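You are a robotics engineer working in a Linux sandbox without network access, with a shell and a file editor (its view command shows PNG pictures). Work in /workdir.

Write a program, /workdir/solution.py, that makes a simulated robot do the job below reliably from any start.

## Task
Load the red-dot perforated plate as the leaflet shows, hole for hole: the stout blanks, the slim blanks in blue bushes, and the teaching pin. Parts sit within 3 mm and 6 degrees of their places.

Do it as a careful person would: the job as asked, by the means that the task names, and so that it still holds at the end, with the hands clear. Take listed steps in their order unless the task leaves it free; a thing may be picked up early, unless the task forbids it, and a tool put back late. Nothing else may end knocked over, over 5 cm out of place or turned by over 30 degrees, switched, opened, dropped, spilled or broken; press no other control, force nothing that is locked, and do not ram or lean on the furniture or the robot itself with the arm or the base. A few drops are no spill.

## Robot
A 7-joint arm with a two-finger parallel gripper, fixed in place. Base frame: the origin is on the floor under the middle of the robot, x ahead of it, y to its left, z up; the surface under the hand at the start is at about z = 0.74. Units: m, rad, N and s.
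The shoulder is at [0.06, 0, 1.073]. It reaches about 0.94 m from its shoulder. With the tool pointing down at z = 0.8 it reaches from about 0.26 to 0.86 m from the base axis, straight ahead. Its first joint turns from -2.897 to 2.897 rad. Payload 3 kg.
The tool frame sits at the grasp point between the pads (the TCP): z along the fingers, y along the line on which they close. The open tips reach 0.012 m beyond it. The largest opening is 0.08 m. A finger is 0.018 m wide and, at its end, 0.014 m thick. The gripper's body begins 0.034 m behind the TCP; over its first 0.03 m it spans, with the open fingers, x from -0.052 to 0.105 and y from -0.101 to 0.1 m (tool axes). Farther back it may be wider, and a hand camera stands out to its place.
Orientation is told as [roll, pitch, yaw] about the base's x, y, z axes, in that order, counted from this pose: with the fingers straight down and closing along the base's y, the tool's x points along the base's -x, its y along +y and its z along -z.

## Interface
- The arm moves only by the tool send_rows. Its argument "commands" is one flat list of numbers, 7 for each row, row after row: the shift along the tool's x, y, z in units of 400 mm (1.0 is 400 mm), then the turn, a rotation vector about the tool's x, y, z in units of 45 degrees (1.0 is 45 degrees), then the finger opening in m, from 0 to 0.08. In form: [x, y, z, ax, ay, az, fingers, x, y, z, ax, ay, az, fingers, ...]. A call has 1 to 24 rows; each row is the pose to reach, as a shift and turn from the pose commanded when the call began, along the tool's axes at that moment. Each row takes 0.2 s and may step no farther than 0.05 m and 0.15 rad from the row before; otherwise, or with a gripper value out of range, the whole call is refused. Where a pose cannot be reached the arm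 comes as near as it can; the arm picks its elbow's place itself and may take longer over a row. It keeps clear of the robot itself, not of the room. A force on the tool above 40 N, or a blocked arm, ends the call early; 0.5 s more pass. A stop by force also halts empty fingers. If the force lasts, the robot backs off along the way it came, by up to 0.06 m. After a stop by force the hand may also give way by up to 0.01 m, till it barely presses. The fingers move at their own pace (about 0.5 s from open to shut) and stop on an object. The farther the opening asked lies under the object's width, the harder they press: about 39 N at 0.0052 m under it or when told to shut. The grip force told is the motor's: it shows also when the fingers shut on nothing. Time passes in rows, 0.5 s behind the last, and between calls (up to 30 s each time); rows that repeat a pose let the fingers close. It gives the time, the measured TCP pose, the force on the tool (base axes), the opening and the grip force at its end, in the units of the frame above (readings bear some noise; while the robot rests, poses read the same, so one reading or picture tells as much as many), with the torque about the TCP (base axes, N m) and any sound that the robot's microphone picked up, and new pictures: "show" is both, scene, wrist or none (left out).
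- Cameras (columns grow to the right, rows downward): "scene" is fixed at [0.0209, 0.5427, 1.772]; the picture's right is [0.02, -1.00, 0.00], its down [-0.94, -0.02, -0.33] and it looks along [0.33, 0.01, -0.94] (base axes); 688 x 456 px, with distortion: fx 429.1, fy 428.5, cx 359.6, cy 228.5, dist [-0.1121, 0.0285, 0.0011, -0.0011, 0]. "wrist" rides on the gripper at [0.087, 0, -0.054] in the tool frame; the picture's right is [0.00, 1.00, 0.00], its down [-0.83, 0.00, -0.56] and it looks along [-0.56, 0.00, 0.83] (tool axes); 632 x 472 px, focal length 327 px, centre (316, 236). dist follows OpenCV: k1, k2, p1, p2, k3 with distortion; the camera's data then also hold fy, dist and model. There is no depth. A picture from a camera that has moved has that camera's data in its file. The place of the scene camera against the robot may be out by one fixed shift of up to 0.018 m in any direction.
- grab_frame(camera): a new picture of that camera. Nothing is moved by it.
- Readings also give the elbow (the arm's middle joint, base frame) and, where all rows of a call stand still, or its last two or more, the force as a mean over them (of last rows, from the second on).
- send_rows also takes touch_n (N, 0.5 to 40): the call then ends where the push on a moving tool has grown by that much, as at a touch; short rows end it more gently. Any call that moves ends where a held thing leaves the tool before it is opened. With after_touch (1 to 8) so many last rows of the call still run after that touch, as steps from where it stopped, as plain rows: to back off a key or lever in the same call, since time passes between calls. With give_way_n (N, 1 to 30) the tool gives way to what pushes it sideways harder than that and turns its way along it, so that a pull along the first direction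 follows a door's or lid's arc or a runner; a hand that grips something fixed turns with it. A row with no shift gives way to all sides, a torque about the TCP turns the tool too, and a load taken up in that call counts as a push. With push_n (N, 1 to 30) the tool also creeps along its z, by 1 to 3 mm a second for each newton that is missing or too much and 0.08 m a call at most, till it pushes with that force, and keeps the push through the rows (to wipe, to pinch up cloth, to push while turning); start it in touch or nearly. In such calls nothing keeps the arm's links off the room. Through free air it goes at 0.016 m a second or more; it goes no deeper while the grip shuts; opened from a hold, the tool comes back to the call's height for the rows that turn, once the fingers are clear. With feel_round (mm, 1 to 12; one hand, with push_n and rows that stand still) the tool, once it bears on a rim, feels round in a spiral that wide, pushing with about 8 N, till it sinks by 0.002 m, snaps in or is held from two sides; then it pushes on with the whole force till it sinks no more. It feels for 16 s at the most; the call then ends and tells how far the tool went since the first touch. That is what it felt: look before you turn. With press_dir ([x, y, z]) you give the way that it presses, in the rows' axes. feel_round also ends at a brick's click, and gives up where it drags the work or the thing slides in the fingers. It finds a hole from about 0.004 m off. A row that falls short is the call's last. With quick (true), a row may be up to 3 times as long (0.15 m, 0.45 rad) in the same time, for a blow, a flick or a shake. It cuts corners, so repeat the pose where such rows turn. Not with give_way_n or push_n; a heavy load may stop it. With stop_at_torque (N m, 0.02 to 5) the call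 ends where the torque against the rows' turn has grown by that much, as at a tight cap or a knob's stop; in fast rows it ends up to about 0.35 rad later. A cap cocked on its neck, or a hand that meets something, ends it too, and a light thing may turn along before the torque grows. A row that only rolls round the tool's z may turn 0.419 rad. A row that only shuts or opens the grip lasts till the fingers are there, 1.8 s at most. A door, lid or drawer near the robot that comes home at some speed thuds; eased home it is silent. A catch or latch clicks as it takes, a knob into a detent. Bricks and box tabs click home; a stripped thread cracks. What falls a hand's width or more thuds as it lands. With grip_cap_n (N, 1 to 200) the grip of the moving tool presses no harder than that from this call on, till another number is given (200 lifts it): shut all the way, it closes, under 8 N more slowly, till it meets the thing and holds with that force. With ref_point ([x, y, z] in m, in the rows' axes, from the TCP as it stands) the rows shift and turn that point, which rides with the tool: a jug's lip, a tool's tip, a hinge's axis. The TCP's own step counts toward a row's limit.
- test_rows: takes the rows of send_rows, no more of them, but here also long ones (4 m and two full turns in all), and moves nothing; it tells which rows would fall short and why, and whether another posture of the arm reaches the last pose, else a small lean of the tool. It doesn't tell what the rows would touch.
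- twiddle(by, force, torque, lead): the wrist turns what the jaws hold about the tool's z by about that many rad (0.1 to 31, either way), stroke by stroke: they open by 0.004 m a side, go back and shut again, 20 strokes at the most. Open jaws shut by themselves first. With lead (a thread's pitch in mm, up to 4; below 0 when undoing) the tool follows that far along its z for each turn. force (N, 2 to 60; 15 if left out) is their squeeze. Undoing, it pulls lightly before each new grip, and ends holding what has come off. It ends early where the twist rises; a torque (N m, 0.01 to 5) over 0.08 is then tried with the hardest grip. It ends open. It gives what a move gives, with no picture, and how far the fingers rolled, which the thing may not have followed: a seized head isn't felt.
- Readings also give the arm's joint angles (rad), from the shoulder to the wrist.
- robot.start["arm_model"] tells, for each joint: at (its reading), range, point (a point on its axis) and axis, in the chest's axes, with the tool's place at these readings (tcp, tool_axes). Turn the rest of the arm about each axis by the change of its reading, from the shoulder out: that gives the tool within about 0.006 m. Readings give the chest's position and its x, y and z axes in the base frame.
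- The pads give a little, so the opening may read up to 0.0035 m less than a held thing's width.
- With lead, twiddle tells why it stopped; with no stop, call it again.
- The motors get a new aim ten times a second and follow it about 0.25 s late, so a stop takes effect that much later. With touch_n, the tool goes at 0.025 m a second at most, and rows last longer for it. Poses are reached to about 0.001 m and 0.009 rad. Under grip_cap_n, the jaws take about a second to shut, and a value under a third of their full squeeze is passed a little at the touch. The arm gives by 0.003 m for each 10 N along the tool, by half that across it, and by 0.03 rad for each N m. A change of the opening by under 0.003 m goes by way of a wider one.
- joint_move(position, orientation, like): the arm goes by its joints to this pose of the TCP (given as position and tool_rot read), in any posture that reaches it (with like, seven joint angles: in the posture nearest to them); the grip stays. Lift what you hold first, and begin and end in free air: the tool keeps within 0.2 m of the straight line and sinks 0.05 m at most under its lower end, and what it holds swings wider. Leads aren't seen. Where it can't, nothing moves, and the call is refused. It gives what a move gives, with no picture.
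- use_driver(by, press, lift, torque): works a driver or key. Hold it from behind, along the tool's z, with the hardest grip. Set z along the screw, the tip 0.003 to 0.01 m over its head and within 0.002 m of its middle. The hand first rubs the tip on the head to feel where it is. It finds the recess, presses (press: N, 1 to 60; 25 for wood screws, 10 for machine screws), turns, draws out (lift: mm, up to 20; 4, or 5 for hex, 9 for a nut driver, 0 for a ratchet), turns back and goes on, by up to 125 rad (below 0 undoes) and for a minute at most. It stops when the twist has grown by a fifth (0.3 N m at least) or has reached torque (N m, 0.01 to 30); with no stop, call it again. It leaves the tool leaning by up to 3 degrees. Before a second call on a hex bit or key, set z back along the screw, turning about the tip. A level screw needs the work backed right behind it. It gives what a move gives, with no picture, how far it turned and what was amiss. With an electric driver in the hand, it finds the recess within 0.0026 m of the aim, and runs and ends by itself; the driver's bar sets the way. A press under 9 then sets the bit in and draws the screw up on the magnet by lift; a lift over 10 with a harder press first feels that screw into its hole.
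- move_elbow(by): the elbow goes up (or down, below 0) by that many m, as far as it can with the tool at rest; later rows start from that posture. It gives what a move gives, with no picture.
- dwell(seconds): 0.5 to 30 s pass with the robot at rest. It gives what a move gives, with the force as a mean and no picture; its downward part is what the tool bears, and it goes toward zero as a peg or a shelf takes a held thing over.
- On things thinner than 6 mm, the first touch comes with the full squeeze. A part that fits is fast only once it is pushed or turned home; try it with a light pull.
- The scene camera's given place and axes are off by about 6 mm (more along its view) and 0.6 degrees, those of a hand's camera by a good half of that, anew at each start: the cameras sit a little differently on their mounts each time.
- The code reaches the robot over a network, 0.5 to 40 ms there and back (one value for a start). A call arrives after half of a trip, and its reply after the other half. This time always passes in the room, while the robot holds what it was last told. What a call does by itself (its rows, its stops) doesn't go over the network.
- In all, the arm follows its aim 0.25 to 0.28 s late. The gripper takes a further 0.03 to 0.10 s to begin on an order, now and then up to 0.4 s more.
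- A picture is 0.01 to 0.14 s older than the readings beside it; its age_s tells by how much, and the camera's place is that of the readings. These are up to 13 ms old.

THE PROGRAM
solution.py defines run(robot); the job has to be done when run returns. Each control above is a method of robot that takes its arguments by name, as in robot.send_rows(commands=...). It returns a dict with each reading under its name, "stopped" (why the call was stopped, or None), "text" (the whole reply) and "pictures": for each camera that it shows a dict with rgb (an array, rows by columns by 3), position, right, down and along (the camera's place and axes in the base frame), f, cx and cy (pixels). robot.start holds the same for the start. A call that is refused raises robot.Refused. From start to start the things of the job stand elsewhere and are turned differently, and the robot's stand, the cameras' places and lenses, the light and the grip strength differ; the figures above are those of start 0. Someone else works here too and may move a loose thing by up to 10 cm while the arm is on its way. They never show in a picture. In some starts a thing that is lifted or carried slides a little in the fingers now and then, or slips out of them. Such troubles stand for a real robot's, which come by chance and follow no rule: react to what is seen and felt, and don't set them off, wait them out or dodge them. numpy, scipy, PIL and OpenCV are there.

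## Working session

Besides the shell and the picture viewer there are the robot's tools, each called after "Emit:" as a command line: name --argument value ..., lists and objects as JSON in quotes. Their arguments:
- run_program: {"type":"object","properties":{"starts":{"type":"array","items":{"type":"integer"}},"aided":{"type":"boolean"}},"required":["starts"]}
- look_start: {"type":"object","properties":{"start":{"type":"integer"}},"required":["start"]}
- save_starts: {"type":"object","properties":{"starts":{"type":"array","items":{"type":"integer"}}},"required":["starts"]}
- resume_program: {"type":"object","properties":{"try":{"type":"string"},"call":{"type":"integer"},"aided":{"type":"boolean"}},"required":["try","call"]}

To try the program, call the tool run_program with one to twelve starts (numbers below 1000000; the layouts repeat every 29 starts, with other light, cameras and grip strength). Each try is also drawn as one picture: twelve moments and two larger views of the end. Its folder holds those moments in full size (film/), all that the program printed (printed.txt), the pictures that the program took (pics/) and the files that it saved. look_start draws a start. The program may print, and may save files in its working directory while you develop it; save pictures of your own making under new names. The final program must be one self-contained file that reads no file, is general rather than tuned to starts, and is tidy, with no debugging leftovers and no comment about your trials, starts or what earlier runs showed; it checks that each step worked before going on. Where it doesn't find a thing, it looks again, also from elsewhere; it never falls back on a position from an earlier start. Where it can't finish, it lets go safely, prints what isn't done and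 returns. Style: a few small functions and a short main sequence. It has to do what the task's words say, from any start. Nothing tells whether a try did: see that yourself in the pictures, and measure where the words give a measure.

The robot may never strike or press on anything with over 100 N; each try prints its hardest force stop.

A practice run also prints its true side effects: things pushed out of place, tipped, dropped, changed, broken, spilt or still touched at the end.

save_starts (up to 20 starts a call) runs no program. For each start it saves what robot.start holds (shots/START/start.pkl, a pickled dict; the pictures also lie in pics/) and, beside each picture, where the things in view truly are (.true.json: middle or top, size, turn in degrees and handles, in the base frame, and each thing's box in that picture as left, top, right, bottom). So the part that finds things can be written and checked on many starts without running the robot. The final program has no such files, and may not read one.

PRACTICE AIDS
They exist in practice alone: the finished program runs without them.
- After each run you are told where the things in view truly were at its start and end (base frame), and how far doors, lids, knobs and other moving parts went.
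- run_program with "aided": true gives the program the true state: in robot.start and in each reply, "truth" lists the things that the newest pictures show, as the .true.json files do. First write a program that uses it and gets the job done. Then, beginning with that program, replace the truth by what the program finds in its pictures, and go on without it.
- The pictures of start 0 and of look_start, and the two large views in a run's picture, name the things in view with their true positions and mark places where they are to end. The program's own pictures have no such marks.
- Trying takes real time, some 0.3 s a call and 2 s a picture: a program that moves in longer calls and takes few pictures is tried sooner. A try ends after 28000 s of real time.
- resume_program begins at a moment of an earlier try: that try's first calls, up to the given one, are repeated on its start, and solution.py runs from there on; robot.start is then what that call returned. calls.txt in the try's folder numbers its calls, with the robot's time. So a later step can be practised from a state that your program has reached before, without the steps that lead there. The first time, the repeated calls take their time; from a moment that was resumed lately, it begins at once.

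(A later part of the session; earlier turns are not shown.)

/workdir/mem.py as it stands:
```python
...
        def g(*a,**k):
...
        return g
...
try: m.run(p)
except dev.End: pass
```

```bash
cd /workdir; sed -n 380,720p main.py
```

```text
    basis, found = np.c_[spokes[:, :2], np.ones(32)], {}
    for h in np.flatnonzero(seen.all((1, 2))):
        miss = np.zeros(32)
        for _ in range(6):
            w = 1 / np.hypot(1, miss / 0.0002)
            x = np.linalg.lstsq(basis * w[:, None], rims[h] * w, rcond=None)[0]
            miss = basis @ x - rims[h]
        if np.mean(abs(miss) < 0.0006) > 0.75 and abs(x[2] - HOLE_RADIUS) < 0.0009:
            found[h] = view.project(holes[h] + [x[0], x[1], 0])
    return found


def calibrate(arm, views, last_seen):
    """Finds the plate's place, how the camera sits on its mount and its white balance; gives the plate."""
    guesses = [(v, p) for v in views if (p := find_plate(v)).score > 0.7]
    if len(guesses) < 4:  # something may be lying on the red dot
        guesses = [(v, last_seen) for v in views if v.sees(last_seen.at)]
    plate = max((p for _, p in guesses), key=lambda p: p.score)
    x = np.r_[arm.mount, plate.at, np.arctan2(plate.axes[1, 0], plate.axes[0, 0])]

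    def misses(x):
        holes, out = x[6:9] + HOLES @ turned(x[9]).T, [x[:3] / 0.01, x[3:6] / 0.02]
        for view, found in seen:
            view.remount(x[:6])
            out += [(view.project(holes[list(found)]) - list(found.values())).ravel()] if found else []
        return np.concatenate(out)

    for reach in (0.004, 0.0025, 0.002):
        seen = [(v, hole_centres(v, p.place(HOLES), reach)) for v, p in guesses]
        if sum(len(found) for _, found in seen) < 50:
            raise Mishap('the holes of the plate do not show well')
        x = least_squares(misses, x, loss='soft_l1', f_scale=0.3, x_scale=0.001).x
        plate = Body('plate', x[6:9], turned(x[9]))
        guesses = [(v, plate) for v, _ in guesses]
    webs = plate.place(HOLES + [0.0115, 0.0117, 0])
    greys = np.concatenate([sample(v.raw, v.project(webs))[v.sees(webs)] for v, _ in guesses])
    arm.mount, arm.gain = x[:6], 100 / np.median(greys, axis=0)
    for view in views:
        view.remount(arm.mount)
        view.rgb = view.raw * arm.gain
    return plate


def find_panel(views, plate):
    """The leaflet's picture of the plate from above, as the best dark oblong with a red spot in its corner."""
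    slack, slope = np.diag([0.005, 0.005, 0.001, 0.005, 0.005, 0.1]), Rotation.from_euler('x', PANEL_SLOPE).as_matrix()
    guesses = [fit(Body('panel', dot, turned(azimuth(plate.at) - np.pi / 2 + yaw) @ slope), [view], slack, (10, 4))
               for view in views for dot in view.red_spots(plate.at[2] - RIM + PANEL_DOT)
               if 0.1 < np.linalg.norm(dot - plate.at) < 0.4 for yaw in np.linspace(-0.6, 0.6, 7)]
    panels = [fit(g, views, slack) for g in sorted(guesses, key=lambda g: -g.score)[:8]]
    if not panels or max(p.score for p in panels) < 0.5:
        raise Mishap('the leaflet does not show well')
    return max(panels, key=lambda p: p.score)


def read_plan(views, panel):
    """Which kind of part goes into which hole: a bright disc is a stout blank, a blue ring a bush, a dark disc the pin."""
    radii = np.array([0.002, 0.0055, 0.0125])[:, None, None]
    rings = panel.place(PANEL_SCALE * ((HOLES - RED_DOT)[:, None, None] + circle(12) * radii))
    looks = [[] for _ in HOLES]
    for view in views:
        uv, seen = view.locate(rings)
        core, ring, web = np.median(sample(view.rgb, uv) + 1, axis=2).swapaxes(0, 1)
        for h in np.flatnonzero(seen.all((1, 2))):
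            looks[h].append([core[h, 1] / web[h, 1], ring[h, 1] / web[h, 1], ring[h, 2] / ring[h, 0]])
    if not all(looks):
        raise Mishap('part of the plan is hidden')
    tones = np.array([np.median(look, axis=0) for look in looks])
    core, ring, blue = (tones / np.median(tones, axis=0)).T
    bush = blue > 1.3
    marks = {'stout': ~bush & (core > 1.2) & (ring > 0.85), 'bush': bush, 'slim': bush, 'pin': ~bush & (ring < 0.85)}
    if not all(m.any() for m in marks.values()):
        raise Mishap('the plan cannot be read')
    return [(kind, int(hole)) for kind in PARTS for hole in np.flatnonzero(marks[kind])]


def see_plate(scene, view):
    """Follows small shifts of the plate by those holes that the view shows steeply enough."""
    holes = scene.plate.place(HOLES)
    steep = view.sees(holes) & (unit(view.at - holes)[:, 2] > 0.5)
    found = {h: uv for h, uv in hole_centres(view, holes, 0.0035).items() if steep[h]}
    if len(found) < 3 and steep.sum() > 20:
        raise Mishap('the plate is no longer where it was')
    if len(found) < 5:
        return
    seen = np.array([view.on_level(uv, scene.plate.at[2]) for uv in found.values()])

    def shifted(x):
        return scene.plate.moved(np.r_[x[:2], 0, 0, 0, x[2] * 10])

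    x = least_squares(lambda x: np.r_[(shifted(x).place(HOLES[list(found)]) - seen).ravel(), 0.3 * x[2]],
                      np.zeros(3), loss='soft_l1', f_scale=0.0002).x
    scene.plate = shifted(x)


# ---------------------------------------------------------------- loose things

def postures(kind, fallen):
    """Ways in which a thing may rest: its axes, and its place from the point where it meets the surface."""
    if kind not in PARTS:
        return [(axes, 0 * UP) for axes in turned(np.arange(0, np.pi, 0.08))]
    part, points = PARTS[kind], np.concatenate(SHAPES[kind])
    if not fallen:
        return [(np.eye(3), 0 * UP), (np.eye(3), -part.sink * UP)]
    step = 0.008 / part.length
    leans = part.lean + step * np.arange(-int(1 / step), 1 + int(1 / step) * (kind in INK))
    ways = [(axes, -axes @ points[(points @ axes[2]).argmin()])
            for lean in leans for axes in turned(np.arange(0, 2 * np.pi, step), lean)]
    if kind == 'bush':  # on its head
        ways.append((turned(0, np.pi), part.length * UP))
    if kind == 'slim':  # aslant in a hole that has no bush
        ways += [(axes, -part.sink * axes[:, 2]) for axes in turned(np.arange(0, 2 * np.pi, 0.3), 0.3)]
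    return ways


def borne(part, feet, axis, reliefs):
    """Whether a fallen part would be clear of other things, and held up on both sides of its middle."""
    line = feet[:, None] + np.linspace(0, part.length, 11)[:, None] * axis
    held = line[..., 2] - reliefs[1](line) < part.width / 2 + 0.003
    return (line[..., 2] > reliefs[0](line)).all(1) & held[:, :6].any(1) & held[:, 5:].any(1)


def search(kind, views, cells, scene, fallen=False):
    """Tries the thing's outline in each posture on the cells where its colour shows; gives the best for each tile."""
    part, reliefs, guesses = PARTS.get(kind), (scene.relief(), scene.relief(0.008)), []
    probes = np.outer([0.6, 0.8, 0.4], UP) * part.length if part else SHAPES[kind][0][::2] * [0.9, 0.75, 1]
    near = 0.004 * circle(4) + (0.006 if part else 0.03) * UP
    cells = cells[tinted(kind, views, cells[:, None] + near).max(1) > 0.55]
    for axes, offset in postures(kind, fallen):
        fits = cells[cells[:, 2] + offset[2] > scene.bench - 0.001]
        if abs(axes[2, 2]) < 0.95:
            fits = fits[borne(part, fits + offset, axes[:, 2], reliefs)]
        for probe in probes:
            fits = fits[tinted(kind, views, fits + offset + axes @ probe) > 0.55] if len(fits) else fits
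        tiles = np.floor(fits / [0.04, 0.04, 0.005]) @ [1, 1e3, 1e6]
        for group in (fits[tiles == tile] for tile in np.unique(tiles)):
            body = Body(kind, group.mean(0) + offset, axes, group[0, 2] - 0.002)
            total, count = np.zeros(len(group)), 5
            for view in nearest(views, body, 4):
                points, normals = outline(view, body, 6 if part else 15)
                uv, gap = view.project(points + (group - group.mean(0))[:, None]), normals * (2 if part else 4)
                rise = contrast(body, sample(view.rgb, uv - gap), sample(view.rgb, uv + gap))
                total, count = total + (rise / (rise + 15)).sum(1), count + len(points)
            guesses.append(replace(body, at=group[total.argmax()] + offset, score=total.max() / count))
    return guesses


def clash(a, b):
    """Whether two things would take up the same room."""
    if a.kind not in PARTS:
        return np.linalg.norm(a.at - b.at) < 0.06
    first, second = (t.along(np.arange(0, PARTS[t.kind].length, 0.004)[:, None]) for t in (a, b))
    return np.linalg.norm(first[:, None] - second, axis=2).min() < 0.3 * (PARTS[a.kind].width + PARTS[b.kind].width)


def best_fits(guesses, views, known, count):
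    """Fits the best guesses that keep clear of known things, one for each place."""
    fitted, guesses = [], sorted(guesses, key=lambda g: -g.score)[:1500]
    guesses = [g for g in guesses if not any(clash(g, thing) for thing in known)]
    while guesses and len(fitted) < count:
        rivals = [g for g in guesses if np.hypot(*(g.middle - guesses[0].middle)[:2]) < 0.016]
        fitted.append(max((refit(g, nearest(views, g, 6)) for g in rivals[:5]), key=lambda b: b.score))
        guesses = [g for g in guesses if g not in rivals and not (fitted[-1].score > 0.65 and clash(g, fitted[-1]))]
    return fitted


def borne_out(fitted, known, least):
    """Those fits that the pictures bear out and that clash with nothing better."""
    found = []
    for body in sorted(fitted, key=lambda b: -b.score):
        if body.score > least and not any(clash(body, other) for other in known + found):
            found.append(body)
    return found


def find_parts(kind, views, cells, scene):
    """The loose parts of one kind. Fallen ones are sought if too few stand, or if they could be taken for standing."""
    wanted, known = sum(place[0] == kind for place in scene.empty), scene.seated + scene.loose
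    fitted = best_fits(search(kind, views, cells, scene), views, known, 10) if wanted else []
    parts = borne_out(fitted, known, 0.5)
    if sum(kind != 'bush' and not scene.misses(part) for part in parts) < wanted:
        views = views if kind in INK else [view.news(scene.first_views, scene.bench + 0.02) for view in views]
        fitted += best_fits(search(kind, views, cells, scene, fallen=True), views, known, 25)
    parts = borne_out(fitted, known, 0.4)
    wanted += sum(bool(scene.misses(part)) for part in parts)
    return [part for rank, part in enumerate(parts) if rank < wanted or part.score > 0.55]


def bench_cells(views, scene):
    """A grid of points 2 mm apart round the plate, which of them show bare bench, and which lie within its edges."""
    steps = np.arange(-0.62, 0.62, 0.002)
    grid = scene.plate.place(np.stack(np.meshgrid(steps, steps[120:-140], [-RIM]), -1)[:, :, 0])
    bare = cv2.morphologyEx(np.uint8(tinted('bench', views, grid) > 0.4), cv2.MORPH_OPEN, np.ones((9, 9)))
    within = cv2.fillConvexPoly(0 * bare, cv2.convexHull(cv2.findNonZero(bare)), 1)
    return grid, bare > 0, cv2.erode(within, np.ones((15, 15))) > 0


def find_things(views, scene):
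    """Fills the scene with the holders, the parts that are home, the loose parts and a free spot."""
    scene.holders, scene.filled, scene.loose = [], [], []
    grid, bare, within = bench_cells(views, scene)
    cells = grid[::2, ::2][within[::2, ::2] & (scene.relief(0.02)(grid[::2, ::2]) < scene.bench + 0.001)]
    guesses = [g for kind in ('narrow holder', 'wide holder') for g in search(kind, views, cells, scene)]
    scene.holders = borne_out(best_fits(guesses, views, [], 6), [], 0.5)[:2]
    for view in views:
        view.hide_behind(scene.fixtures)
    radius = np.linalg.norm((grid - SHOULDER)[..., :2], axis=-1)
    cells = grid[within & (radius < 0.93) & (scene.relief(0.008)(grid) == scene.relief(0.008, scene.leaflet)(grid))]
    cells[:, 2] = scene.relief()(cells)
    scene.filled = [place for place in scene.plan if is_home(scene.seat(*place), views)]
    for kind in ('bush', 'pin', 'stout', 'slim'):  # the plainest to see first
        scene.loose += find_parts(kind, views, cells, scene)
    room = cv2.distanceTransform(np.uint8(bare & (scene.relief(0.01)(grid) < scene.bench + 0.001)), cv2.DIST_L2, 5)
    merit = 0.002 * room.clip(0, 65) - 0.2 * abs(radius - 0.5) - 0.1 * np.linalg.norm(grid - scene.plate.at, axis=-1)
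    scene.spot = grid.reshape(-1, 3)[merit.argmax()]


def is_home(seat, views):
    """Whether the part shows in its seat, and no better anywhere above it."""
    slack, views = np.diag([0.0005, 0.0005, 0.0003, 0.01, 0.01, 0]), nearest(views, seat, 6)
    home, *higher = (fit(replace(seat, at=seat.along(h)), views, slack, (4, 3, 3)).score for h in (0, 0.004, 0.007, 0.01))
    return home > max(0.35, max(higher) - 0.15 / len(views) ** 0.5)


# ---------------------------------------------------------------- planning

HAND = np.concatenate([box((-18, 18), (-102, 102), (-62, -34), 6), box((-33, 33), (-104, 104), (-105, -62), 8),
                       box((-53, -18), (-18, 18), (-62, -45), 6), box((72, 105), (-18, 18), (-62, -48), 6),
                       box((-53, 112), (-20, 20), (-105, -62), 7)])
REACH = 0.716  # from the shoulder to the wrist
GAP = 0.008  # by which the fingers open wider than a part
HOVER = 0.033  # height at which things are passed over
TOUCH = 20  # the least cost of a pose in which the hand may touch something
MARGINS = {0.012: 0.3, 0.006: 0.7, 0.003: 2, 0.001: TOUCH}  # and the cost of coming that near to anything


def tool_axes(poses):
    return turned(poses[..., 3], poses[..., 4]) @ TOOL_DOWN


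def arm_line(poses):
    """Points along the middle of the arm from the hand to the forearm, and the span from shoulder to wrist."""
    z = tool_axes(poses)[..., 2]
    flange, knuckle = poses[:, :3] - 0.15 * z, poses[:, :3] - 0.207 * z
    back = SHOULDER - knuckle
    wrist = knuckle + 0.088 * unit(back - z * (back * z).sum(1, keepdims=True))
    forearm = [wrist + d * unit(SHOULDER + 0.1 * UP - wrist) for d in (0, 0.05, 0.1, 0.15, 0.2)]
    return np.stack([flange, knuckle] + forearm, 1), np.linalg.norm(wrist - SHOULDER, axis=1)


def carried(poses, points):
    return poses[:, None, :3].astype(np.float32) + np.float32(points) @ np.float32(tool_axes(poses)).swapaxes(1, 2)


def lowest(part, pitch):
    """The height of the tool at which its finger tips just clear what the part stands on or in."""
    return part.floor + 0.0018 + 0.012 * np.cos(pitch) + 0.009 * abs(np.sin(pitch))


def grasp_pose(part, yaw, pitch):
    """The tool's pose that has the part between the pads, with the finger tips clear of what the part rests on."""
    pose = np.stack(np.broadcast_arrays(0, 0, 0, yaw, pitch), -1).astype(float)
    pose[..., :3] = part.along(part.grip) - 0.005 * tool_axes(pose)[..., 2]
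    pose[..., 2] = np.maximum(pose[..., 2], lowest(part, pitch) + 0.0017)
    return pose


def crowding(poses, opening, reliefs):
    """The cost of the nearness of fingers, hand and arm to other things."""
    tips = np.concatenate(fingers(opening, 3.5))
    points = carried(poses, np.r_[tips, HAND]).reshape(-1, 3)
    number, piece = np.divmod(np.arange(len(points), dtype=np.int32), len(tips) + len(HAND))
    line = arm_line(poses)[0]
    cost = 200 * (reliefs[0.05](line) + 0.06 - line[..., 2]).max(1, initial=0)
    for margin, price in MARGINS.items():
        near = points[:, 2] - reliefs[margin](points) < np.float32(margin) * (piece >= len(tips))
        points, number, piece = points[near], number[near], piece[near]
        cost += price * np.bincount(number, minlength=len(poses)) ** 0.15
    return cost


def grasps(part, reliefs, avoid=()):
    """For each angle between tool and part, in steps of 5 degrees: the cost and the pose of its cheapest grasp."""
    axis, az = part.axes[:, 2], azimuth(part.at)
    yaws = np.arange(-1.65, 3.25, 0.1) if abs(axis[2]) > 0.99 else np.arctan2(axis[1], axis[0]) - az + np.pi * np.arange(-2, 4)
    yaws = az + yaws[(yaws > -1.7) & (yaws < 3.3)]
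    lean = np.arctan2(axis[0] * np.cos(yaws) + axis[1] * np.sin(yaws), axis[2])
    pitches = wrap(lean[:, None] + np.radians(np.arange(0, 360, 5)))
    k, angle = np.nonzero(abs(pitches) < 1.0)
    poses = grasp_pose(part, yaws[k], pitches[k, angle])
    span, z = arm_line(poses)[1], tool_axes(poses)[..., 2]
    behind = np.maximum(*(((poses[:, :3] - part.along(h)) * z).sum(1) for h in (0, PARTS[part.kind].length)))
    keep = (span < REACH) & (z @ [np.cos(az), np.sin(az), 0] < 0.45 + 0.6 * span) & (behind < 0.027)
    poses, span, angle = poses[keep], span[keep], angle[keep]
    cost = 2 * poses[:, 4] ** 2 + 0.5 * abs(poses[:, 4]) + 0.05 * (poses[:, 3] - az - 0.6) ** 2 + 30 * (span - 0.68).clip(0)
    cost += crowding(poses, PARTS[part.kind].width + GAP, reliefs)
    for pose in avoid:
        cost += 4 * np.exp(-(((poses - pose) / [0.01, 0.01, 0.01, 0.4, 0.3]) ** 2).sum(1))
    return {angle[i]: (cost[i], poses[i]) for i in np.argsort(-cost)}


def cheapest(picks, places):
    pairs = [(picks[a][0] + places[a][0], picks[a][1], places[a][1]) for a in picks if a in places and places[a][0] < TOUCH]
    return min(pairs, key=lambda p: p[0], default=(np.inf, None, None))


def at_rest(part, scene, yaw=0.0, lean=0.0):
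    """The part as it would stand or lie on the free spot."""
    part = replace(part, at=scene.spot, axes=turned(yaw, lean), floor=scene.bench - 0.002)
    bottom = min(part.place(piece)[:, 2].min() for piece in SHAPES[part.kind])
    return part.moved(np.r_[(scene.spot - part.middle)[:2], scene.bench - bottom, 0, 0, 0])


def surroundings(scene, part):
    return {margin: scene.relief(margin, without=part) for margin in (*MARGINS, 0.05)}


def ways(scene, part, seat, direct):
    """Ways to bring the part toward the seat: cost, the part as it is taken, both poses, and the goal."""
    reliefs, usual, best = surroundings(scene, part), PARTS[part.kind], np.inf
    flipped = replace(part, at=part.along(usual.length), axes=part.axes * [1, -1, -1])
    ends = [part, flipped] if part.kind not in INK and abs(part.axes[2, 2]) < 0.9 else [part]
    homes = grasps(replace(seat, floor=seat.floor - 0.001), reliefs)
    rests = [(0, 0, 0)] + [(yaw, lean, usual.lean) for yaw in np.arange(12) * np.pi / 6 for lean in (usual.lean, 1.85)
                           if lean == usual.lean or part.kind == 'bush']
    for down in np.array([0, 0.15, 0.3] if abs(part.axes[2, 2]) < 0.9 else [0]) * usual.length:
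        for way in (replace(end, reach_down=down) for end in ends):
            picks, toll = grasps(way, reliefs, scene.misses(part)), 2 + 2 * (down > 0)
            if direct and down == 0:
                cost, pick, place = cheapest(picks, homes)
                best = min(best, cost)
                yield cost, way, pick, place, seat
            for yaw, lean, settled in rests:
                if min((cost for cost, _ in picks.values()), default=np.inf) + toll + 3 < best:
                    goal = at_rest(way, scene, yaw, lean)
                    cost, pick, place = cheapest(picks, grasps(goal, reliefs))
                    cost += toll + cheapest(grasps(at_rest(part, scene, yaw, settled), reliefs), homes)[0]
                    best = min(best, cost)
                    yield cost, way, pick, place, goal
```

```bash
cd /workdir; sed -n 720,1060p main.py
```

```text
def best_way(scene, part, seat, direct=True):
    cost, *way = min(ways(scene, part, seat, direct), key=lambda w: w[0], default=[np.inf])
    return cost + 5 * len(scene.misses(part)) + 50 * max(0.55 - part.score, 0), part, *way


def plan(scene, seat):
    """The part to take next and its way. One that the steps before its own would shut in is moved aside first."""
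    distance = {part: np.linalg.norm((part.middle - scene.plate.at)[:2]) for part in scene.loose}
    best = 3 * TOUCH, None
    for part in sorted(scene.loose, key=distance.get):
        turn = [kind for kind, _ in scene.plan].index(part.kind)
        if part.kind == seat.kind and best[0] > 3:
            cost, *way = best_way(scene, part, seat)
            best = min(best, (cost - 10 * (distance[part] < 0.11), *way), key=lambda b: b[0])
        elif turn > len(scene.filled) and distance[part] < 0.22:
            later = surroundings(replace(scene, filled=scene.plan[:turn]), part)
            if all(cost > TOUCH for cost, _ in grasps(part, later).values()):
                cost, *way = best_way(scene, part, scene.seat(*scene.plan[turn]), direct=False)
                if cost < TOUCH:
                    return way
    if best[1] is None:
        raise Mishap(f'no {seat.kind} is in sight and within reach')
    return best[1:]


# ---------------------------------------------------------------- the arm

class Arm:
    def __init__(self, robot):
        self.robot, self.reading = robot, robot.start
        self.opening, self.yaw = 0.08, robot.start['tool_rot'][2]
        self.mount, self.gain = np.zeros(6), np.ones(3, np.float32)
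        self.held = None  # the part in the fingers, in the tool's frame

    @property
    def tcp(self):
        return np.array(self.reading['position'])

    @property
    def axes(self):
        return Rotation.from_euler('xyz', self.reading['tool_rot']).as_matrix() @ TOOL_DOWN

    @property
    def pose(self):
        a = self.axes
        return np.r_[self.tcp, self.yaw + wrap(np.arctan2(-a[0, 1], a[1, 1]) - self.yaw), np.arctan2(a[2, 0], -a[2, 2])]

    @property
    def part(self):
        return Body(self.held.kind, self.tcp + self.axes @ self.held.at, self.axes @ self.held.axes)

    def hold(self, part):
        self.held = Body(part.kind, (part.at - self.tcp) @ self.axes, self.axes.T @ part.axes)

    def follow(self, poses, **options):
        """Goes through the poses and comes to rest; tells whether nothing stopped it."""
        for start in range(0, len(poses), 21):
            rows = poses[np.minimum(np.arange(start, min(start + 21, len(poses)) + 2), min(start + 21, len(poses)) - 1)]
            shifts = (rows[:, :3] - self.tcp) @ self.axes / 0.4
            turns = Rotation.from_matrix(self.axes.T @ tool_axes(rows)).as_rotvec()
            commands = np.c_[shifts, turns * (abs(turns).max() > 0.007) / (np.pi / 4), np.full(len(rows), self.opening)]
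            try:
                self.reading = self.robot.send_rows(commands=commands.ravel().tolist(), **options)
            except self.robot.Refused:
                return False
            self.yaw = rows[-1, 3]
            if self.held and self.reading['opening'] < 0.5 * PARTS[self.held.kind].width:
                kind, self.held = self.held.kind, None
                raise Mishap(f'the {kind} is not in the fingers')
            if self.reading['stopped'] or np.linalg.norm(self.tcp - rows[-1, :3]) > 0.012:
                return False
        return True

    def move(self, goal, step=0.03, **options):
        return self.follow(line_of(self.pose, goal, step), **options)

    def shift(self, by, step=0.03, **options):
        return self.move(self.pose + np.r_[by, 0, 0], step, **options)

    def settle(self, goal, point=np.zeros(3)):
        """Brings the tool to the pose, exactly so at one point of its frame; tells whether it met nothing."""
        for _ in range(5):
            miss = goal[:3] + tool_axes(goal) @ point - self.tcp - self.axes @ point
            if abs(goal - self.pose)[3:].max() > 0.012:
                self.move(goal, 0.008)
            elif np.linalg.norm(miss * [1, 1, 0.5]) > 0.0006:
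                self.shift(miss, 0.008)
            if self.reading['force'][2] > 5:
                return False
        return True

    def set_fingers(self, opening):
        self.opening = opening
        self.follow(np.tile(self.pose, (3, 1)))

    def look(self):
        return View(self.robot.grab_frame(camera='wrist')['pictures']['wrist'], self)


def drawn_in(poses, reach):
    """The poses, moved toward the robot as far as it takes to keep the wrist within that reach."""
    for _ in range(3):
        poses[:, :2] -= unit(poses[:, :2] - SHOULDER[:2]) * (arm_line(poses)[1] - reach).clip(0)[:, None]
    return poses


def line_of(start, goal, step=0.03):
    """Poses along the straight way, but with the arm no more stretched than need be."""
    way, spans = goal - start, arm_line(np.array([start, goal]))[1]
    n = int(max(np.linalg.norm(way[:3]) / step, np.linalg.norm(way[3:]) / 0.11)) + 1
    share = np.linspace(0, 1, n + 1)[1:]
    return drawn_in(start + way * share[:, None], np.interp(share, [0, 1], spans).clip(0.69, REACH + 0.002))


def travel(arm, scene, goal):
    """Goes up and across to above the goal, no lower than it, with room under the hand for its load to slide."""
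    start, across = arm.pose, line_of(arm.pose, goal, 0.01)
    load = [arm.held.place(piece[::4]) for piece in SHAPES[arm.held.kind]] if arm.held else []
    points = carried(across, np.concatenate([HAND[::3], *fingers(arm.reading['opening']), *load]))
    line = arm_line(across)[0]
    lift = np.maximum((scene.relief(0.015)(points) + HOVER - points[..., 2]).max(1),
                      (scene.relief(0.05)(line) + 0.075 - line[..., 2]).max(1))
    z = max((across[:, 2] + lift).max(), start[2], goal[2])
    over_start, over_goal = drawn_in(np.array([np.r_[p[:2], z, p[3:]] for p in (start, goal)]), REACH)
    if not arm.follow(np.r_[line_of(start, over_start), [over_start], line_of(over_start, over_goal)]):
        raise Mishap('the way is blocked')


def raised(pose, by):
    return pose + np.r_[0, 0, by, 0, 0]


# ---------------------------------------------------------------- the job

TURNS = (0, 0, 0.7, -0.7, 1.2, 0.3, -1.1)  # for the looks round, as long as they bring no more parts home


def view_from(arm, pose):
    if not arm.move(pose, 0.04):
        raise Mishap('the way to a viewpoint is blocked')
    return arm.look()


def view_of(arm, point, distance, yaw, pitch, aside=0.0):
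    pose = np.r_[point, azimuth(point) + yaw, pitch]
    pose[:3] -= tool_axes(pose) @ (CAMERA_AT + distance * CAMERA_ALONG + [0, aside, 0])
    return view_from(arm, drawn_in(pose[None], 0.7)[0])


def seek_plate(arm):
    start = azimuth(arm.tcp)
    for az in np.array([0, 0.6, -0.6, 1.2, -1.2]) + start / 2:
        plate = find_plate(view_from(arm, np.r_[polar(az, 0.47, 1.1), az, 0.1]))
        if plate.score > 0.7:
            return plate
    raise Mishap('the plate is not in sight')


def look_round(arm, scene, turn):
    """Notes what stands where. With a turn, it also looks farther afield and with the hand turned by that much."""
    plate = scene.plate or seek_plate(arm)
    views = [view_of(arm, plate.at, 0.25, *way) for way in
             ((-1.4, 0.45, 0.05), (-0.7, -0.05, -0.05), (0.8, 0.0, 0.05), (1.6, 0.45, -0.05), (2.6, 0.2, 0))]
    rings = [(0.5, 0, 0.3, np.linspace(0.6, -0.6, 4)), (0.65, 0, 0.2, np.linspace(-0.6, 0.6, 5))]
    if turn:
        rings += [(0.58, turn, 0.25, np.linspace(0.7, -0.7, 5)), (0.4, 0, 0.35, np.linspace(-0.9, 0.9, 4))]
    for radius, yaw, pitch, sweep in rings:
        views += [view_from(arm, np.r_[polar(az, radius, 1.05), az + yaw, pitch]) for az in azimuth(plate.at) + sweep]
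    scene.plate = None
    scene.plate = calibrate(arm, views, plate)
    panel = find_panel(views, scene.plate)
    scene.leaflet = replace(panel, kind='leaflet')
    if not scene.plan:
        views += [view_of(arm, panel.place(-PANEL_SCALE * RED_DOT), 0.33, yaw, 0.0) for yaw in (0.4, -0.2)]
        scene.plan = read_plan(views, panel)
    scene.first_views = scene.first_views or views
    for view in scene.first_views:
        view.remount(arm.mount)
    find_things(views, scene)


def pick(arm, scene, part, pose):
    """Takes the part, checking from above and from close by that it is still there."""
    arm.opening, views = PARTS[part.kind].width + GAP, []
    travel(arm, scene, raised(pose, 0.11))
    for height, care in ((0.11, {}), (0.04, {'touch_n': 8})):
        if not arm.move(raised(pose, height), 0.02, **care):
            raise Mishap(f'the hand met something above the {part.kind}')
        views.append(arm.look())
        views[-1].hide_behind(scene.fixtures)
        if len(outline(views[-1], part)[0]) > 25 and refit(part, views[-1:]).score < 0.3:
            raise Mishap(f'the {part.kind} is no longer where it was')
        part = refit(part, views)
        pose = grasp_pose(part, pose[3], pose[4])
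    arm.settle(raised(pose, 0.04))
    if not (arm.move(raised(pose, 0.004), 0.005, touch_n=5) and arm.settle(pose)):
        raise Mishap(f'the hand met something on its way to the {part.kind}')
    arm.set_fingers(0.0)
    if abs(arm.reading['opening'] - PARTS[part.kind].width) > 0.003:
        raise Mishap(f'the fingers did not close on the {part.kind}')
    grip, y = part.grip, arm.axes[:, 1]
    axis = unit(part.axes[:, 2] - y * (y @ part.axes[:, 2]))
    foot = part.along(grip) - y * (y @ (part.along(grip) - arm.tcp)) - grip * axis
    arm.hold(Body(part.kind, foot, np.c_[np.cross(y, axis), y, axis]))
    if not arm.shift(0.035 * UP, 0.008):
        raise Mishap(f'the {part.kind} does not come free')


def see_held(arm, view):
    """Follows the part in the fingers, where it may have slid down or swung."""
    x, y, z = arm.axes.T
    swing = np.r_[np.cross(y, arm.part.at - arm.tcp), y]
    slack = np.c_[np.r_[x, 0, 0, 0] * 0.0005, np.r_[y, 0, 0, 0] * 0.0005, np.r_[z, 0, 0, 0] * 0.002, swing * 0.003]
    slides = [0 * UP] + [way * d for way in (-UP, z) for d in np.arange(0.003, 0.028, 0.003)]
    fits = [fit(arm.part.moved(np.r_[slide, 0, 0, 0]), [view], slack, (5, 4, 3, 3)) for slide in slides]
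    arm.hold(max(fits, key=lambda part: part.score - 0.3 * np.linalg.norm(part.at - arm.part.at) ** 0.5))


def pose_for(arm, goal, yaw):
    """The tool's pose that brings the held part's foot to the goal's and gives it the goal's lean."""
    def lean(axis):
        return np.arctan2(axis[0], axis[2])

    pose = np.r_[goal.at, yaw, wrap(lean(goal.axes[:, 2] @ turned(yaw)) - lean(TOOL_DOWN @ arm.held.axes[:, 2]))]
    pose[:3] -= tool_axes(pose) @ arm.held.at
    return pose


def over(arm, seat, yaw, height):
    """The tool's pose that holds the part's foot so high over the mouth of its hole."""
    return raised(pose_for(arm, seat, yaw), seat.floor - seat.at[2] + height)


def lower_in(arm, seat, yaw, spiral):
    """Lowers the part into the hole, feeling round by so many mm if it meets the rim; tells whether it is in."""
    if arm.move(over(arm, seat, yaw, 0.005), 0.005, touch_n=6):
        arm.settle(over(arm, seat, yaw, 0.004), arm.held.at)
    home = pose_for(arm, seat, yaw)
    arm.shift((max(home[2], lowest(seat, home[4])) - arm.tcp[2]) * UP, 0.003, touch_n=8)
    if arm.part.at[2] > seat.floor - 0.009:
        arm.follow(np.tile(arm.pose, (2, 1)), push_n=6, feel_round=spiral, press_dir=(-UP @ arm.axes).tolist())
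    return arm.part.at[2] < seat.floor - 0.009


def insert(arm, scene, place, yaw):
    """Puts the held part into its hole, aiming anew if it stays out."""
    travel(arm, scene, over(arm, scene.seat(*place), yaw, HOVER))
    for spiral in (2, 2, 4, 5):
        arm.move(over(arm, scene.seat(*place), yaw, HOVER), 0.02)
        view = arm.look()
        see_held(arm, view)
        see_plate(scene, view)
        if lower_in(arm, scene.seat(*place), yaw, spiral):
            return
        arm.shift(0.015 * UP, 0.008)
    raise Mishap(f'the {place[0]} does not go into its hole')


def let_go(arm):
    arm.held = None
    if arm.opening == 0:
        arm.set_fingers(min(arm.reading['opening'] + GAP, 0.08))
    arm.shift(0.05 * UP, 0.012)


def set_down(arm, scene, goal, yaw):
    travel(arm, scene, raised(pose_for(arm, goal, yaw), HOVER))
    see_held(arm, arm.look())
    arm.move(raised(pose_for(arm, goal, yaw), HOVER), 0.02)
    arm.move(raised(pose_for(arm, goal, yaw), 0.006), 0.005, touch_n=3)
    arm.move(raised(pose_for(arm, goal, yaw), -0.006), 0.002, touch_n=3)
    let_go(arm)


def load(arm, scene, place):
    """Brings one part to its place and tells whether it is home; the plan may call for setting one down instead."""
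    seat = scene.seat(*place)
    part, way, pick_pose, place_pose, goal = plan(scene, seat)
    scene.missed.append((part, pick_pose))
    pick(arm, scene, way, pick_pose)
    scene.missed.pop()
    scene.loose.remove(part)
    if goal is not seat:
        set_down(arm, scene, goal, place_pose[3])
        return False
    insert(arm, scene, place, place_pose[3])
    let_go(arm)
    view = arm.look()
    see_plate(scene, view)
    if not is_home(scene.seat(*place), [view]):
        raise Mishap(f'the {seat.kind} is not home')
    scene.filled.append(place)
    return True


def get_clear(arm, scene):
    """Sets down what is still in the fingers, on the free spot or else on what is under it, and takes the hand up."""
    if arm.held:
        yaw = azimuth(scene.spot) + 1.2
        goals = [at_rest(arm.held, scene, yaw, lean) for lean in (0, np.pi / 2, -np.pi / 2)]
        try:
            set_down(arm, scene, min(goals, key=lambda g: abs(pose_for(arm, g, yaw)[4])), yaw)
        except Mishap:
            drop, arm.held = (arm.tcp[2] - scene.bench if arm.held else 0), None
            arm.shift(-drop * UP, 0.004, touch_n=3)
    let_go(arm)
    arm.move(np.r_[arm.tcp[:2], 1.05, arm.pose[3:]])
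    arm.opening = 0.08


def report(scene):
    for kind, hole in scene.empty:
        print(f'Not done: no {kind} is home in row {hole // 7 + 1}, column {hole % 7 + 1} from the red dot.')
    if not scene.empty:
        print('The plate is loaded.' if scene.plan else 'Not done: the plate or its leaflet could not be read.')


def run(robot):
    arm, scene = Arm(robot), Scene()
    setbacks = most = 0
    while setbacks < len(TURNS):
        try:
            look_round(arm, scene, TURNS[setbacks])
            if not scene.empty:
                break
            for place in scene.empty:
                if not load(arm, scene, place):
                    break
        except Mishap as mishap:
            print(f'Looking again: {mishap}.')
        get_clear(arm, scene)
        setbacks, most = (0, len(scene.filled)) if len(scene.filled) > most else (setbacks + 1, most)
    report(scene)
```

```bash
cd /workdir; for f in stub.py dev.py stress.py stage.py ed.py sm.sh verify.py mem.py pl2.py slips.py; do echo "#### $f"; cat $f; done; ls runs | tail -30; df -h . | tail -1; free -m
```

```text
#### stub.py
import sys; sys.path.insert(0,'/workdir')
import importlib,main,dev
def run(robot):
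    importlib.reload(main); importlib.reload(dev); dev.run(main,robot)
#### dev.py
"""development harness: logs calls, traces functions, allows replay"""
import pickle,time,sys,copy,numpy as np,cv2
np.set_printoptions(precision=4,suppress=True,linewidth=200)
class Rec:
    def __init__(s,robot,log): s._r=robot; s.start=robot.start; s.Refused=robot.Refused; s.log=log; log.append(('start',{},pack(robot.start)))
    def __getattr__(s,n):
        f=getattr(s._r,n)
        def g(**k):
            r=f(**k); s.log.append((n,k,pack(r)))
            if r.get('stopped'): say('   stop@%d'%(len(s.log)-1),r['stopped'][:90],r.get('force'))
            return r
        return g
def pack(r):
    r=dict(r); r['pictures']={k:dict(p,rgb=cv2.imencode('.png',p['rgb'])[1]) for k,p in r.get('pictures',{}).items() if k=='wrist'}; return r
def unpack(r):
    r=dict(r); r['pictures']={k:dict(p,rgb=cv2.imdecode(p['rgb'],1)) for k,p in r['pictures'].items()}; return r
class End(BaseException): pass
class Play:
    class Refused(Exception): pass
    def __init__(s,path): s.log=pickle.load(open(path,'rb')); s.start=unpack(s.log[0][2]); s.i=0
    def __getattr__(s,n):
        def g(**k):
            s.i+=1
            if s.i>=len(s.log) or s.log[s.i][0]!=n: raise End(s.i)
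            r=s.log[s.i][2]
            if r.get('stopped'): say('   stop@%d'%s.i,r['stopped'][:90],r.get('force'))
            return unpack(r)
        return g
OUT=[None]; COUNT=[lambda:0]
def say(*a): print(*a,file=OUT[0] or sys.stdout,flush=True)
def B(b): return '%s(%.4f %.4f %.4f ax %.2f %.2f %.2f s%.2f)'%(b.kind,*b.at,*b.axes[:,2],b.score)
def trace(m):
    def wrap(name,show):
        f=getattr(m,name,None)
        if f is None: return
        def g(*a,**k):
            t=time.process_time(); pre=copy.copy(a[0].held) if hasattr(a[0],'held') else None
            r=f(*a,**k); s=show(r,pre,*a)
            if s: say('[%d %.1fs]'%(COUNT[0](),time.process_time()-t),name,s)
            return r
        setattr(m,name,g)
    wrap('calibrate',lambda r,p,arm,v,*a:'%s %s mount %s'%(B(r),np.degrees(np.arctan2(r.axes[1,0],r.axes[0,0])).round(2),arm.mount))
    wrap('find_panel',lambda r,p,*a:B(r))
    wrap('find_things',lambda r,p,v,s,*a:'seats %d empty %d spot %s\n    '%(len(s.plan),len(s.empty),s.spot)+'\n    '.join(B(b) for b in s.holders+s.loose))
    H=lambda h:'%s %.1f'%((h.at*1000).round(2),np.degrees(np.arctan2(h.axes[0,2],-h.axes[2,2])))
    wrap('pick',lambda r,p,arm,*a:'held %s open %s grip %s'%(H(arm.held),arm.reading['opening'],arm.reading['gripper_force']))
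    wrap('see_held',lambda r,p,arm,*a:'%s slid %.1f best %s'%(H(arm.held),1000*np.linalg.norm(arm.held.at-p.at),np.round([last[-19].score,max(b.score for b in last[-18:])],2)))
    wrap('see_plate',lambda r,p,s,v:'%s %.2f holes %d'%(s.plate.at,np.degrees(np.arctan2(s.plate.axes[1,0],s.plate.axes[0,0])),holes[0]))
    wrap('lower_in',lambda r,p,arm,seat,*a:'%s foot-seat %s force %s'%(r,((arm.part.at-seat.at)*1000).round(2),arm.reading['force']))
    wrap('read_plan',lambda r,p,*a:' '.join('%s%d'%(k[:2],h) for k,h in r))
    h0=m.hole_centres; holes=[0]
    def hc(*a): r=h0(*a); holes[0]=len(r); return r
    m.hole_centres=hc
    f0=m.fit; last=[]
    def fit(*a,**k): last.append(f0(*a,**k)); del last[:-30]; return last[-1]
    m.fit=fit
    wrap('is_home',lambda r,p,seat,v:'%s %s %s'%(seat.kind,r,np.round([b.score for b in last[-4:]],2)) if r or last[-4].score>0.25 or len(v)<3 else '')
    w0=m.ways; costs=[]
    def ways(*a):
        r=list(w0(*a)); costs.append(round(float(min(w[0] for w in r)),1)); return r
    m.ways=ways
    wrap('plan',lambda r,p,s,seat,*a:(' '.join(['%s%s'%(B(r[1]),' down %.3f'%r[1].reach_down if r[1].reach_down else ''),str(costs),'pick',str(r[2]),'place',str(r[3]),'seat' if r[4] is seat else B(r[4])]),costs.clear())[0])
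    i0=m.Mishap.__init__
    def init(s,*a): say('[%d] MISHAP'%COUNT[0](),*a); Exception.__init__(s,*a)
    m.Mishap.__init__=init
def run(m,robot):
    log=[]; OUT[0]=open('trace.txt','w'); COUNT[0]=lambda:len(log)-1; trace(m)
    try: m.run(Rec(robot,log))
    finally: pickle.dump(log,open('log.pkl','wb')); OUT[0].close()
def replay(m,path):
    p=Play(path); COUNT[0]=lambda:p.i; trace(m)
    try: m.run(p)
    except End as e: say('replay ends',e)
if __name__=='__main__':
    import main; replay(main,sys.argv[1]+'/log.pkl')
#### stress.py
"""development only: the real program, but some parts are let fall on their way"""
import sys; sys.path.insert(0,'/workdir')
import numpy as np, main as m, dev
from scipy.spatial.transform import Rotation as R
SEED=1; PROB=0.4
def run(robot):
    import importlib; importlib.reload(m); importlib.reload(dev)
    rng=np.random.default_rng(int(abs(robot.start['position'][0]*1e4+robot.start['joint_angles'][0]*1e3 if 'joint_angles' in robot.start else robot.start['position'][0]*1e4))+SEED)
    i0=m.insert; done=set()
    def insert(arm,scene,place,yaw):
        if place in done or rng.random()>PROB: done.add(place); return i0(arm,scene,place,yaw)
        done.add(place); f0=arm.follow
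        def follow(poses,**o):
            d=np.linalg.norm(poses[:,:2]-poses[0,:2],axis=1); k0=int(np.argmax(d>0.02))
            k=int(rng.integers(max(k0-1,0),len(poses))); rows=poses[:k+2]
            if k>12: f0(poses[:k-6]); rows=poses[k-6:k+2]
            sh=(rows[:,:3]-arm.tcp)@arm.axes/0.4; tu=R.from_matrix(arm.axes.T@m.tool_axes(rows)).as_rotvec()/(np.pi/4)
            op=np.zeros(len(rows)); op[-3:]=m.PARTS[place[0]].width+0.004
            arm.reading=arm.robot.send_rows(commands=np.c_[sh,tu,op].ravel().tolist()); arm.yaw=rows[-1,3]
            arm.held=None; arm.opening=op[-1]; del arm.follow
            raise m.Mishap('DROPPED %s at row %d/%d'%(place[0],k,len(poses)))
        arm.follow=follow
        i0(arm,scene,place,yaw)
    m.insert=insert
    dev.run(m,robot)
#### stage.py
"""development only: stages a trouble with the program's own moves, then lets the real main sequence go on"""
import sys; sys.path.insert(0,'/workdir')
import numpy as np, main as m, dev, json
from scipy.spatial.transform import Rotation as R
class Cut(Exception): pass
def put(arm,scene,kind,u,v,lean=0.0,yaw=0.0):
    """sets a part down at (u,v) of the plate"""
    spot=scene.spot; scene.spot=scene.plate.place(np.array([u,v,-m.RIM]))
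    pyaw=np.arctan2(scene.plate.axes[1,0],scene.plate.axes[0,0]); opts=[]
    for part in [p for p in scene.loose if p.kind==kind]:
        Rl=m.surroundings(scene,part); goal=m.at_rest(part,scene,pyaw+yaw,lean)
        opts.append((*m.cheapest(m.grasps(part,Rl),m.grasps(goal,Rl)),part,goal))
    cost,pk,pl,part,goal=min(opts,key=lambda o:o[0]); dev.say('put',kind,cost)
    m.pick(arm,scene,part,pk); scene.loose.remove(part); m.set_down(arm,scene,goal,pl[3]); scene.spot=spot
def job(robot):
    arm, scene = m.Arm(robot), m.Scene()
    m.look_round(arm, scene, 0)
    for a in CFG['put']: put(arm,scene,*a)
    m.get_clear(arm,scene)
    m.Arm=lambda r:arm; m.Scene=lambda:scene
    REAL[0](robot)
REAL=[None]; CFG=json.load(open('/workdir/stage.json'))
def run(robot):
    import importlib; importlib.reload(m); importlib.reload(dev)
    REAL[0]=m.run; m.run=job; dev.run(m,robot)
#### ed.py
class F:
    def __init__(s,p='main.py'): s.p=p; s.s=open(p).read()
    def rep(s,a,b):
        assert s.s.count(a)==1,(s.s.count(a),a)
        s.s=s.s.replace(a,b)
    def cut(s,a,b,new):
        i=s.s.index(a); j=s.s.index(b,i) if b else len(s.s)
        s.s=s.s[:i]+new+s.s[j:]
    def save(s): open(s.p,'w').write(s.s)
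#### sm.sh
#!/bin/bash
# short summary of runs
for r in "$@"; do python watch.py $r | grep -vE "gloves|marker|leaflet" | cut -c1-180; grep -E "MISHAP|False|stop@|^\[.*plan .*\)$" $r/trace.txt | sed 's/the force on the tool changed by as much as was asked; the commanded pos/touch/' | cut -c1-210 | head -${N:-25}; done
#### verify.py
"""end state from an aided log: each part's distance from its hole (by the true plate) and tilt"""
import pickle,sys,numpy as np,main as m
for path in sys.argv[1:]:
    L=pickle.load(open(path+'/log.pkl','rb')); things=[]
    last=max(i for i,(n,k,r) in enumerate(L) if r.get('gripper_force',0)>5 and 0.004<r.get('opening',0)<0.03 and k.get('commands',[1]*7)[6]==0)
    for n,k,r in L[:last+2:-1]:
        for t in r.get('truth') or []:
            if not any(t['name']==o['name'] and np.linalg.norm(np.subtract(t['centre'],o['centre']))<0.004 for o in things): things.append(t)
    if '-v' in path or len(sys.argv)==2: print([(t['name'],t['centre'],t['yaw']) for t in things if 'plate' in t['name']])
    pl=[l for l in open(path+'/trace.txt') if 'calibrate' in l][-1]
    at=np.array(pl.split('plate(')[1].split()[:3],float); yaw=np.radians(float(pl.split(') ')[1].split()[0]))
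    H=at+m.HOLES@m.turned(yaw).T; out=[]
    for t in things:
        d=np.linalg.norm((H-t['centre'])[:,:2],axis=1)
        if d.min()<0.03 and t['name'].split()[0] in('stout','slim','reducing','teaching'): out.append((t['name'][:2],int(d.argmin()),round(d.min()*1000,1),t['centre'][2],t['tilt']))
    want={'st':([36,38,40],0.805),'re':([14,16,18,20],0.775),'sl':([14,16,18,20],0.795),'te':([5],0.796)}
    ok=len(out)==12 and all(h in want[k][0] and d<2 and abs(z-want[k][1])<0.0015 and t<4 for k,h,d,z,t in out)
    print(path,'OK' if ok else sorted(out),'max off',max(o[2] for o in out),'max tilt',max(o[4] for o in out))
#### mem.py
import sys,resource,time,main as m,dev,io,gc
def peak(): return resource.getrusage(0).ru_maxrss//1024
p=dev.Play(sys.argv[1]+'/log.pkl'); p.log=p.log[:int(sys.argv[2])]; gc.collect(); print('base',rss(),peak())
for name in('calibrate','find_panel','bench_cells','find_things','plan','travel'):
    def w(f,name=name):
        def g(*a,**k):
            t=time.process_time(); r=f(*a,**k); print(name,rss(),peak(),'%.1fs'%(time.process_time()-t)); return r
        return g
    setattr(m,name,w(getattr(m,name)))
try: m.run(p)
except dev.End: pass
#### pl2.py
"""planner test on scenes as seen"""
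import sys,time,numpy as np,main as m,tight,dev
def simulate(sc,tag):
    out=[]; t=time.time(); n=0
    while sc.empty and n<20:
        n+=1; place=sc.empty[0]; seat=sc.seat(*place)
        try: part,way,pick,pl,goal=m.plan(sc,seat)
        except m.Mishap as e: out.append(str(e)); sc.filled.append(place); continue
        R=m.surroundings(sc,part); c=m.crowding(pick[None],m.PARTS[part.kind].width+m.GAP,R)[0]
        if c>3.5 or goal is not seat: out.append('%s for %s r%.2f ax%.1f crowd %.1f y%.0f p%.0f %s'%(part.kind,seat.kind,np.linalg.norm((part.at-m.SHOULDER)[:2]),part.axes[2,2],c,np.degrees(pick[3]-m.azimuth(pick)),np.degrees(pick[4]),'' if goal is seat else 'REST'))
        sc.loose.remove(part)
        if goal is seat: sc.filled.append(place)
        else:
            lean=0 if goal.axes[2,2]>0.9 else m.PARTS[part.kind].lean
            sc.loose.append(m.replace(m.at_rest(part,sc,np.arctan2(goal.axes[1,2],goal.axes[0,2]),lean),score=0.9)); sc.spot=sc.spot+[0,0.06,0]
    print(tag,'%.0fs'%(time.time()-t),'; '.join(out),flush=True)
if __name__=='__main__':
    for f in sys.argv[1:]: simulate(tight.scene(f),f)
#### slips.py
"""real slips in aided logs: what, from where, and where it came to rest"""
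import pickle,sys,re,numpy as np
for path in sys.argv[1:]:
    try: T=open(path+'/trace.txt').read()
    except FileNotFoundError: continue
    for x in re.finditer(r'^\[(\d+)\] MISHAP (?:the (\w+) is not in the fingers|DROPPED (\w+))',T,re.M):
        i=int(x.group(1)); kind=x.group(2) or x.group(3)
        pl=re.findall(r'\] plan (\w+\([^)]*\))',T[:x.start()])[-1]; src=np.array(pl.split('(')[1].split()[:3],float)
        L=pickle.load(open(path+'/log.pkl','rb')); r=L[i][2]
        before=T[:x.start()].rsplit('find_things',1)[1]; after=T[x.end():].split('find_things',1)[-1].split('\n[')[0]
        old=[np.array(b.split()[:3],float) for b in re.findall(r'^    %s\(([^)]*)\)'%kind,before.split('\n[')[0],re.M)]
        new=[b for b in re.findall(r'^    %s\(([^)]*)\)'%kind,after,re.M) if all(np.linalg.norm(np.array(b.split()[:3],float)-o)>0.003 for o in old)]
        print(path[5:],kind,'call',i,'moved %.0f up %.0f'%(1000*np.linalg.norm((r['position']-src)[:2]),1000*(r['position'][2]-src[2])),'->',[(b[24:-6],'%.0f mm'%(1000*np.linalg.norm((np.array(b.split()[:3],float)-r['position'])[:2]))) for b in new] or 'same place')
016_start24
016_start5
017_start0
017_start10
017_start14
017_start6
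017_start9
018_start12
018_start15
018_start16
018_start17
018_start19
018_start20
019_start0
020_start6
021_start14
022_start28
023_start28
024_start13
024_start22
024_start23
024_start25
024_start26
024_start27
024_start3
024_start9
025_start0
025_start1
025_start11
025_start14
/dev/vda        252G  6.8G   75G   9% /
               total        used        free      shared  buff/cache   available
Mem:            3987         392        2762          13        1082        3594
Swap:              0           0           0
```

View /workdir/start0/pics/000_scene.png

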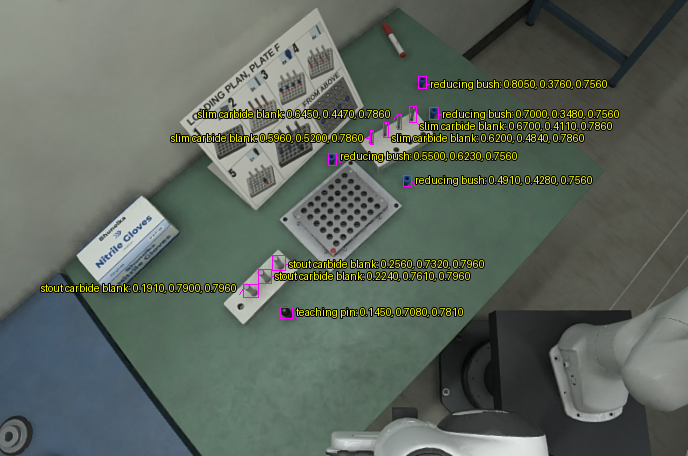

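```bash
cd /workdir; python slips.py runs/01[5-9]* runs/02[0-4]* 2>&1 | cut -c1-200; ls runs/024_start3; ls runs/024_start3/film; python mem.py runs/024_start3 60
```

```text
016_start18 bush call 110 moved 269 up 106 -> [('0.00 0.00 -1.00', '194 mm')]
016_start18 bush call 185 moved 320 up 104 -> [('0.00 0.00 -1.00', '171 mm')]
016_start5 bush call 166 moved 137 up 132 -> [(' -0.00 0.00 1.00', '81 mm')]
016_start5 slim call 332 moved 1 up 102 -> same place
017_start0 slim call 212 moved 1 up 101 -> same place
018_start15 pin call 342 moved 119 up 131 -> same place
018_start17 pin call 280 moved 1 up 96 -> same place
018_start19 slim call 296 moved 2 up 102 -> [(' 0.15 -0.99 0.00', '96 mm')]
018_start20 bush call 152 moved 196 up 115 -> [(' -0.00 -0.00 1.00', '56 mm')]
018_start20 bush call 196 moved 1 up 68 -> same place
019_start0 stout call 49 moved 278 up 221 -> [('0.56 0.83 0.00', '68 mm'), ('-0.00 0.00 1.00', '289 mm')]
019_start0 stout call 119 moved 85 up 168 -> [('0.61 0.79 -0.00', '48 mm')]
024_start23 stout call 93 moved 0 up 122 -> same place
024_start25 bush call 141 moved 107 up 105 -> same place
024_start9 stout call 93 moved 2 up 120 -> [(' 1.00 -0.00 0.04', '298 mm')]
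calls.txt
film
film.png
log.pkl
pics
printed.txt
solution.py
trace.txt
00_0s.png
01_25s.png
02_87s.png
03_110s.png
04_140s.png
05_175s.png
06_206s.png
07_263s.png
08_329s.png
09_410s.png
10_508s.png
11_605s.png
base 132 134
calibrate 233 238 4.2s
find_panel 236 238 3.0s
bench_cells 260 282 0.9s
find_things 290 415 41.9s
plan 258 652 2.3s
travel 277 652 0.0s
travel 284 652 0.1s
plan 258 652 2.2s
travel 277 652 0.1s
```

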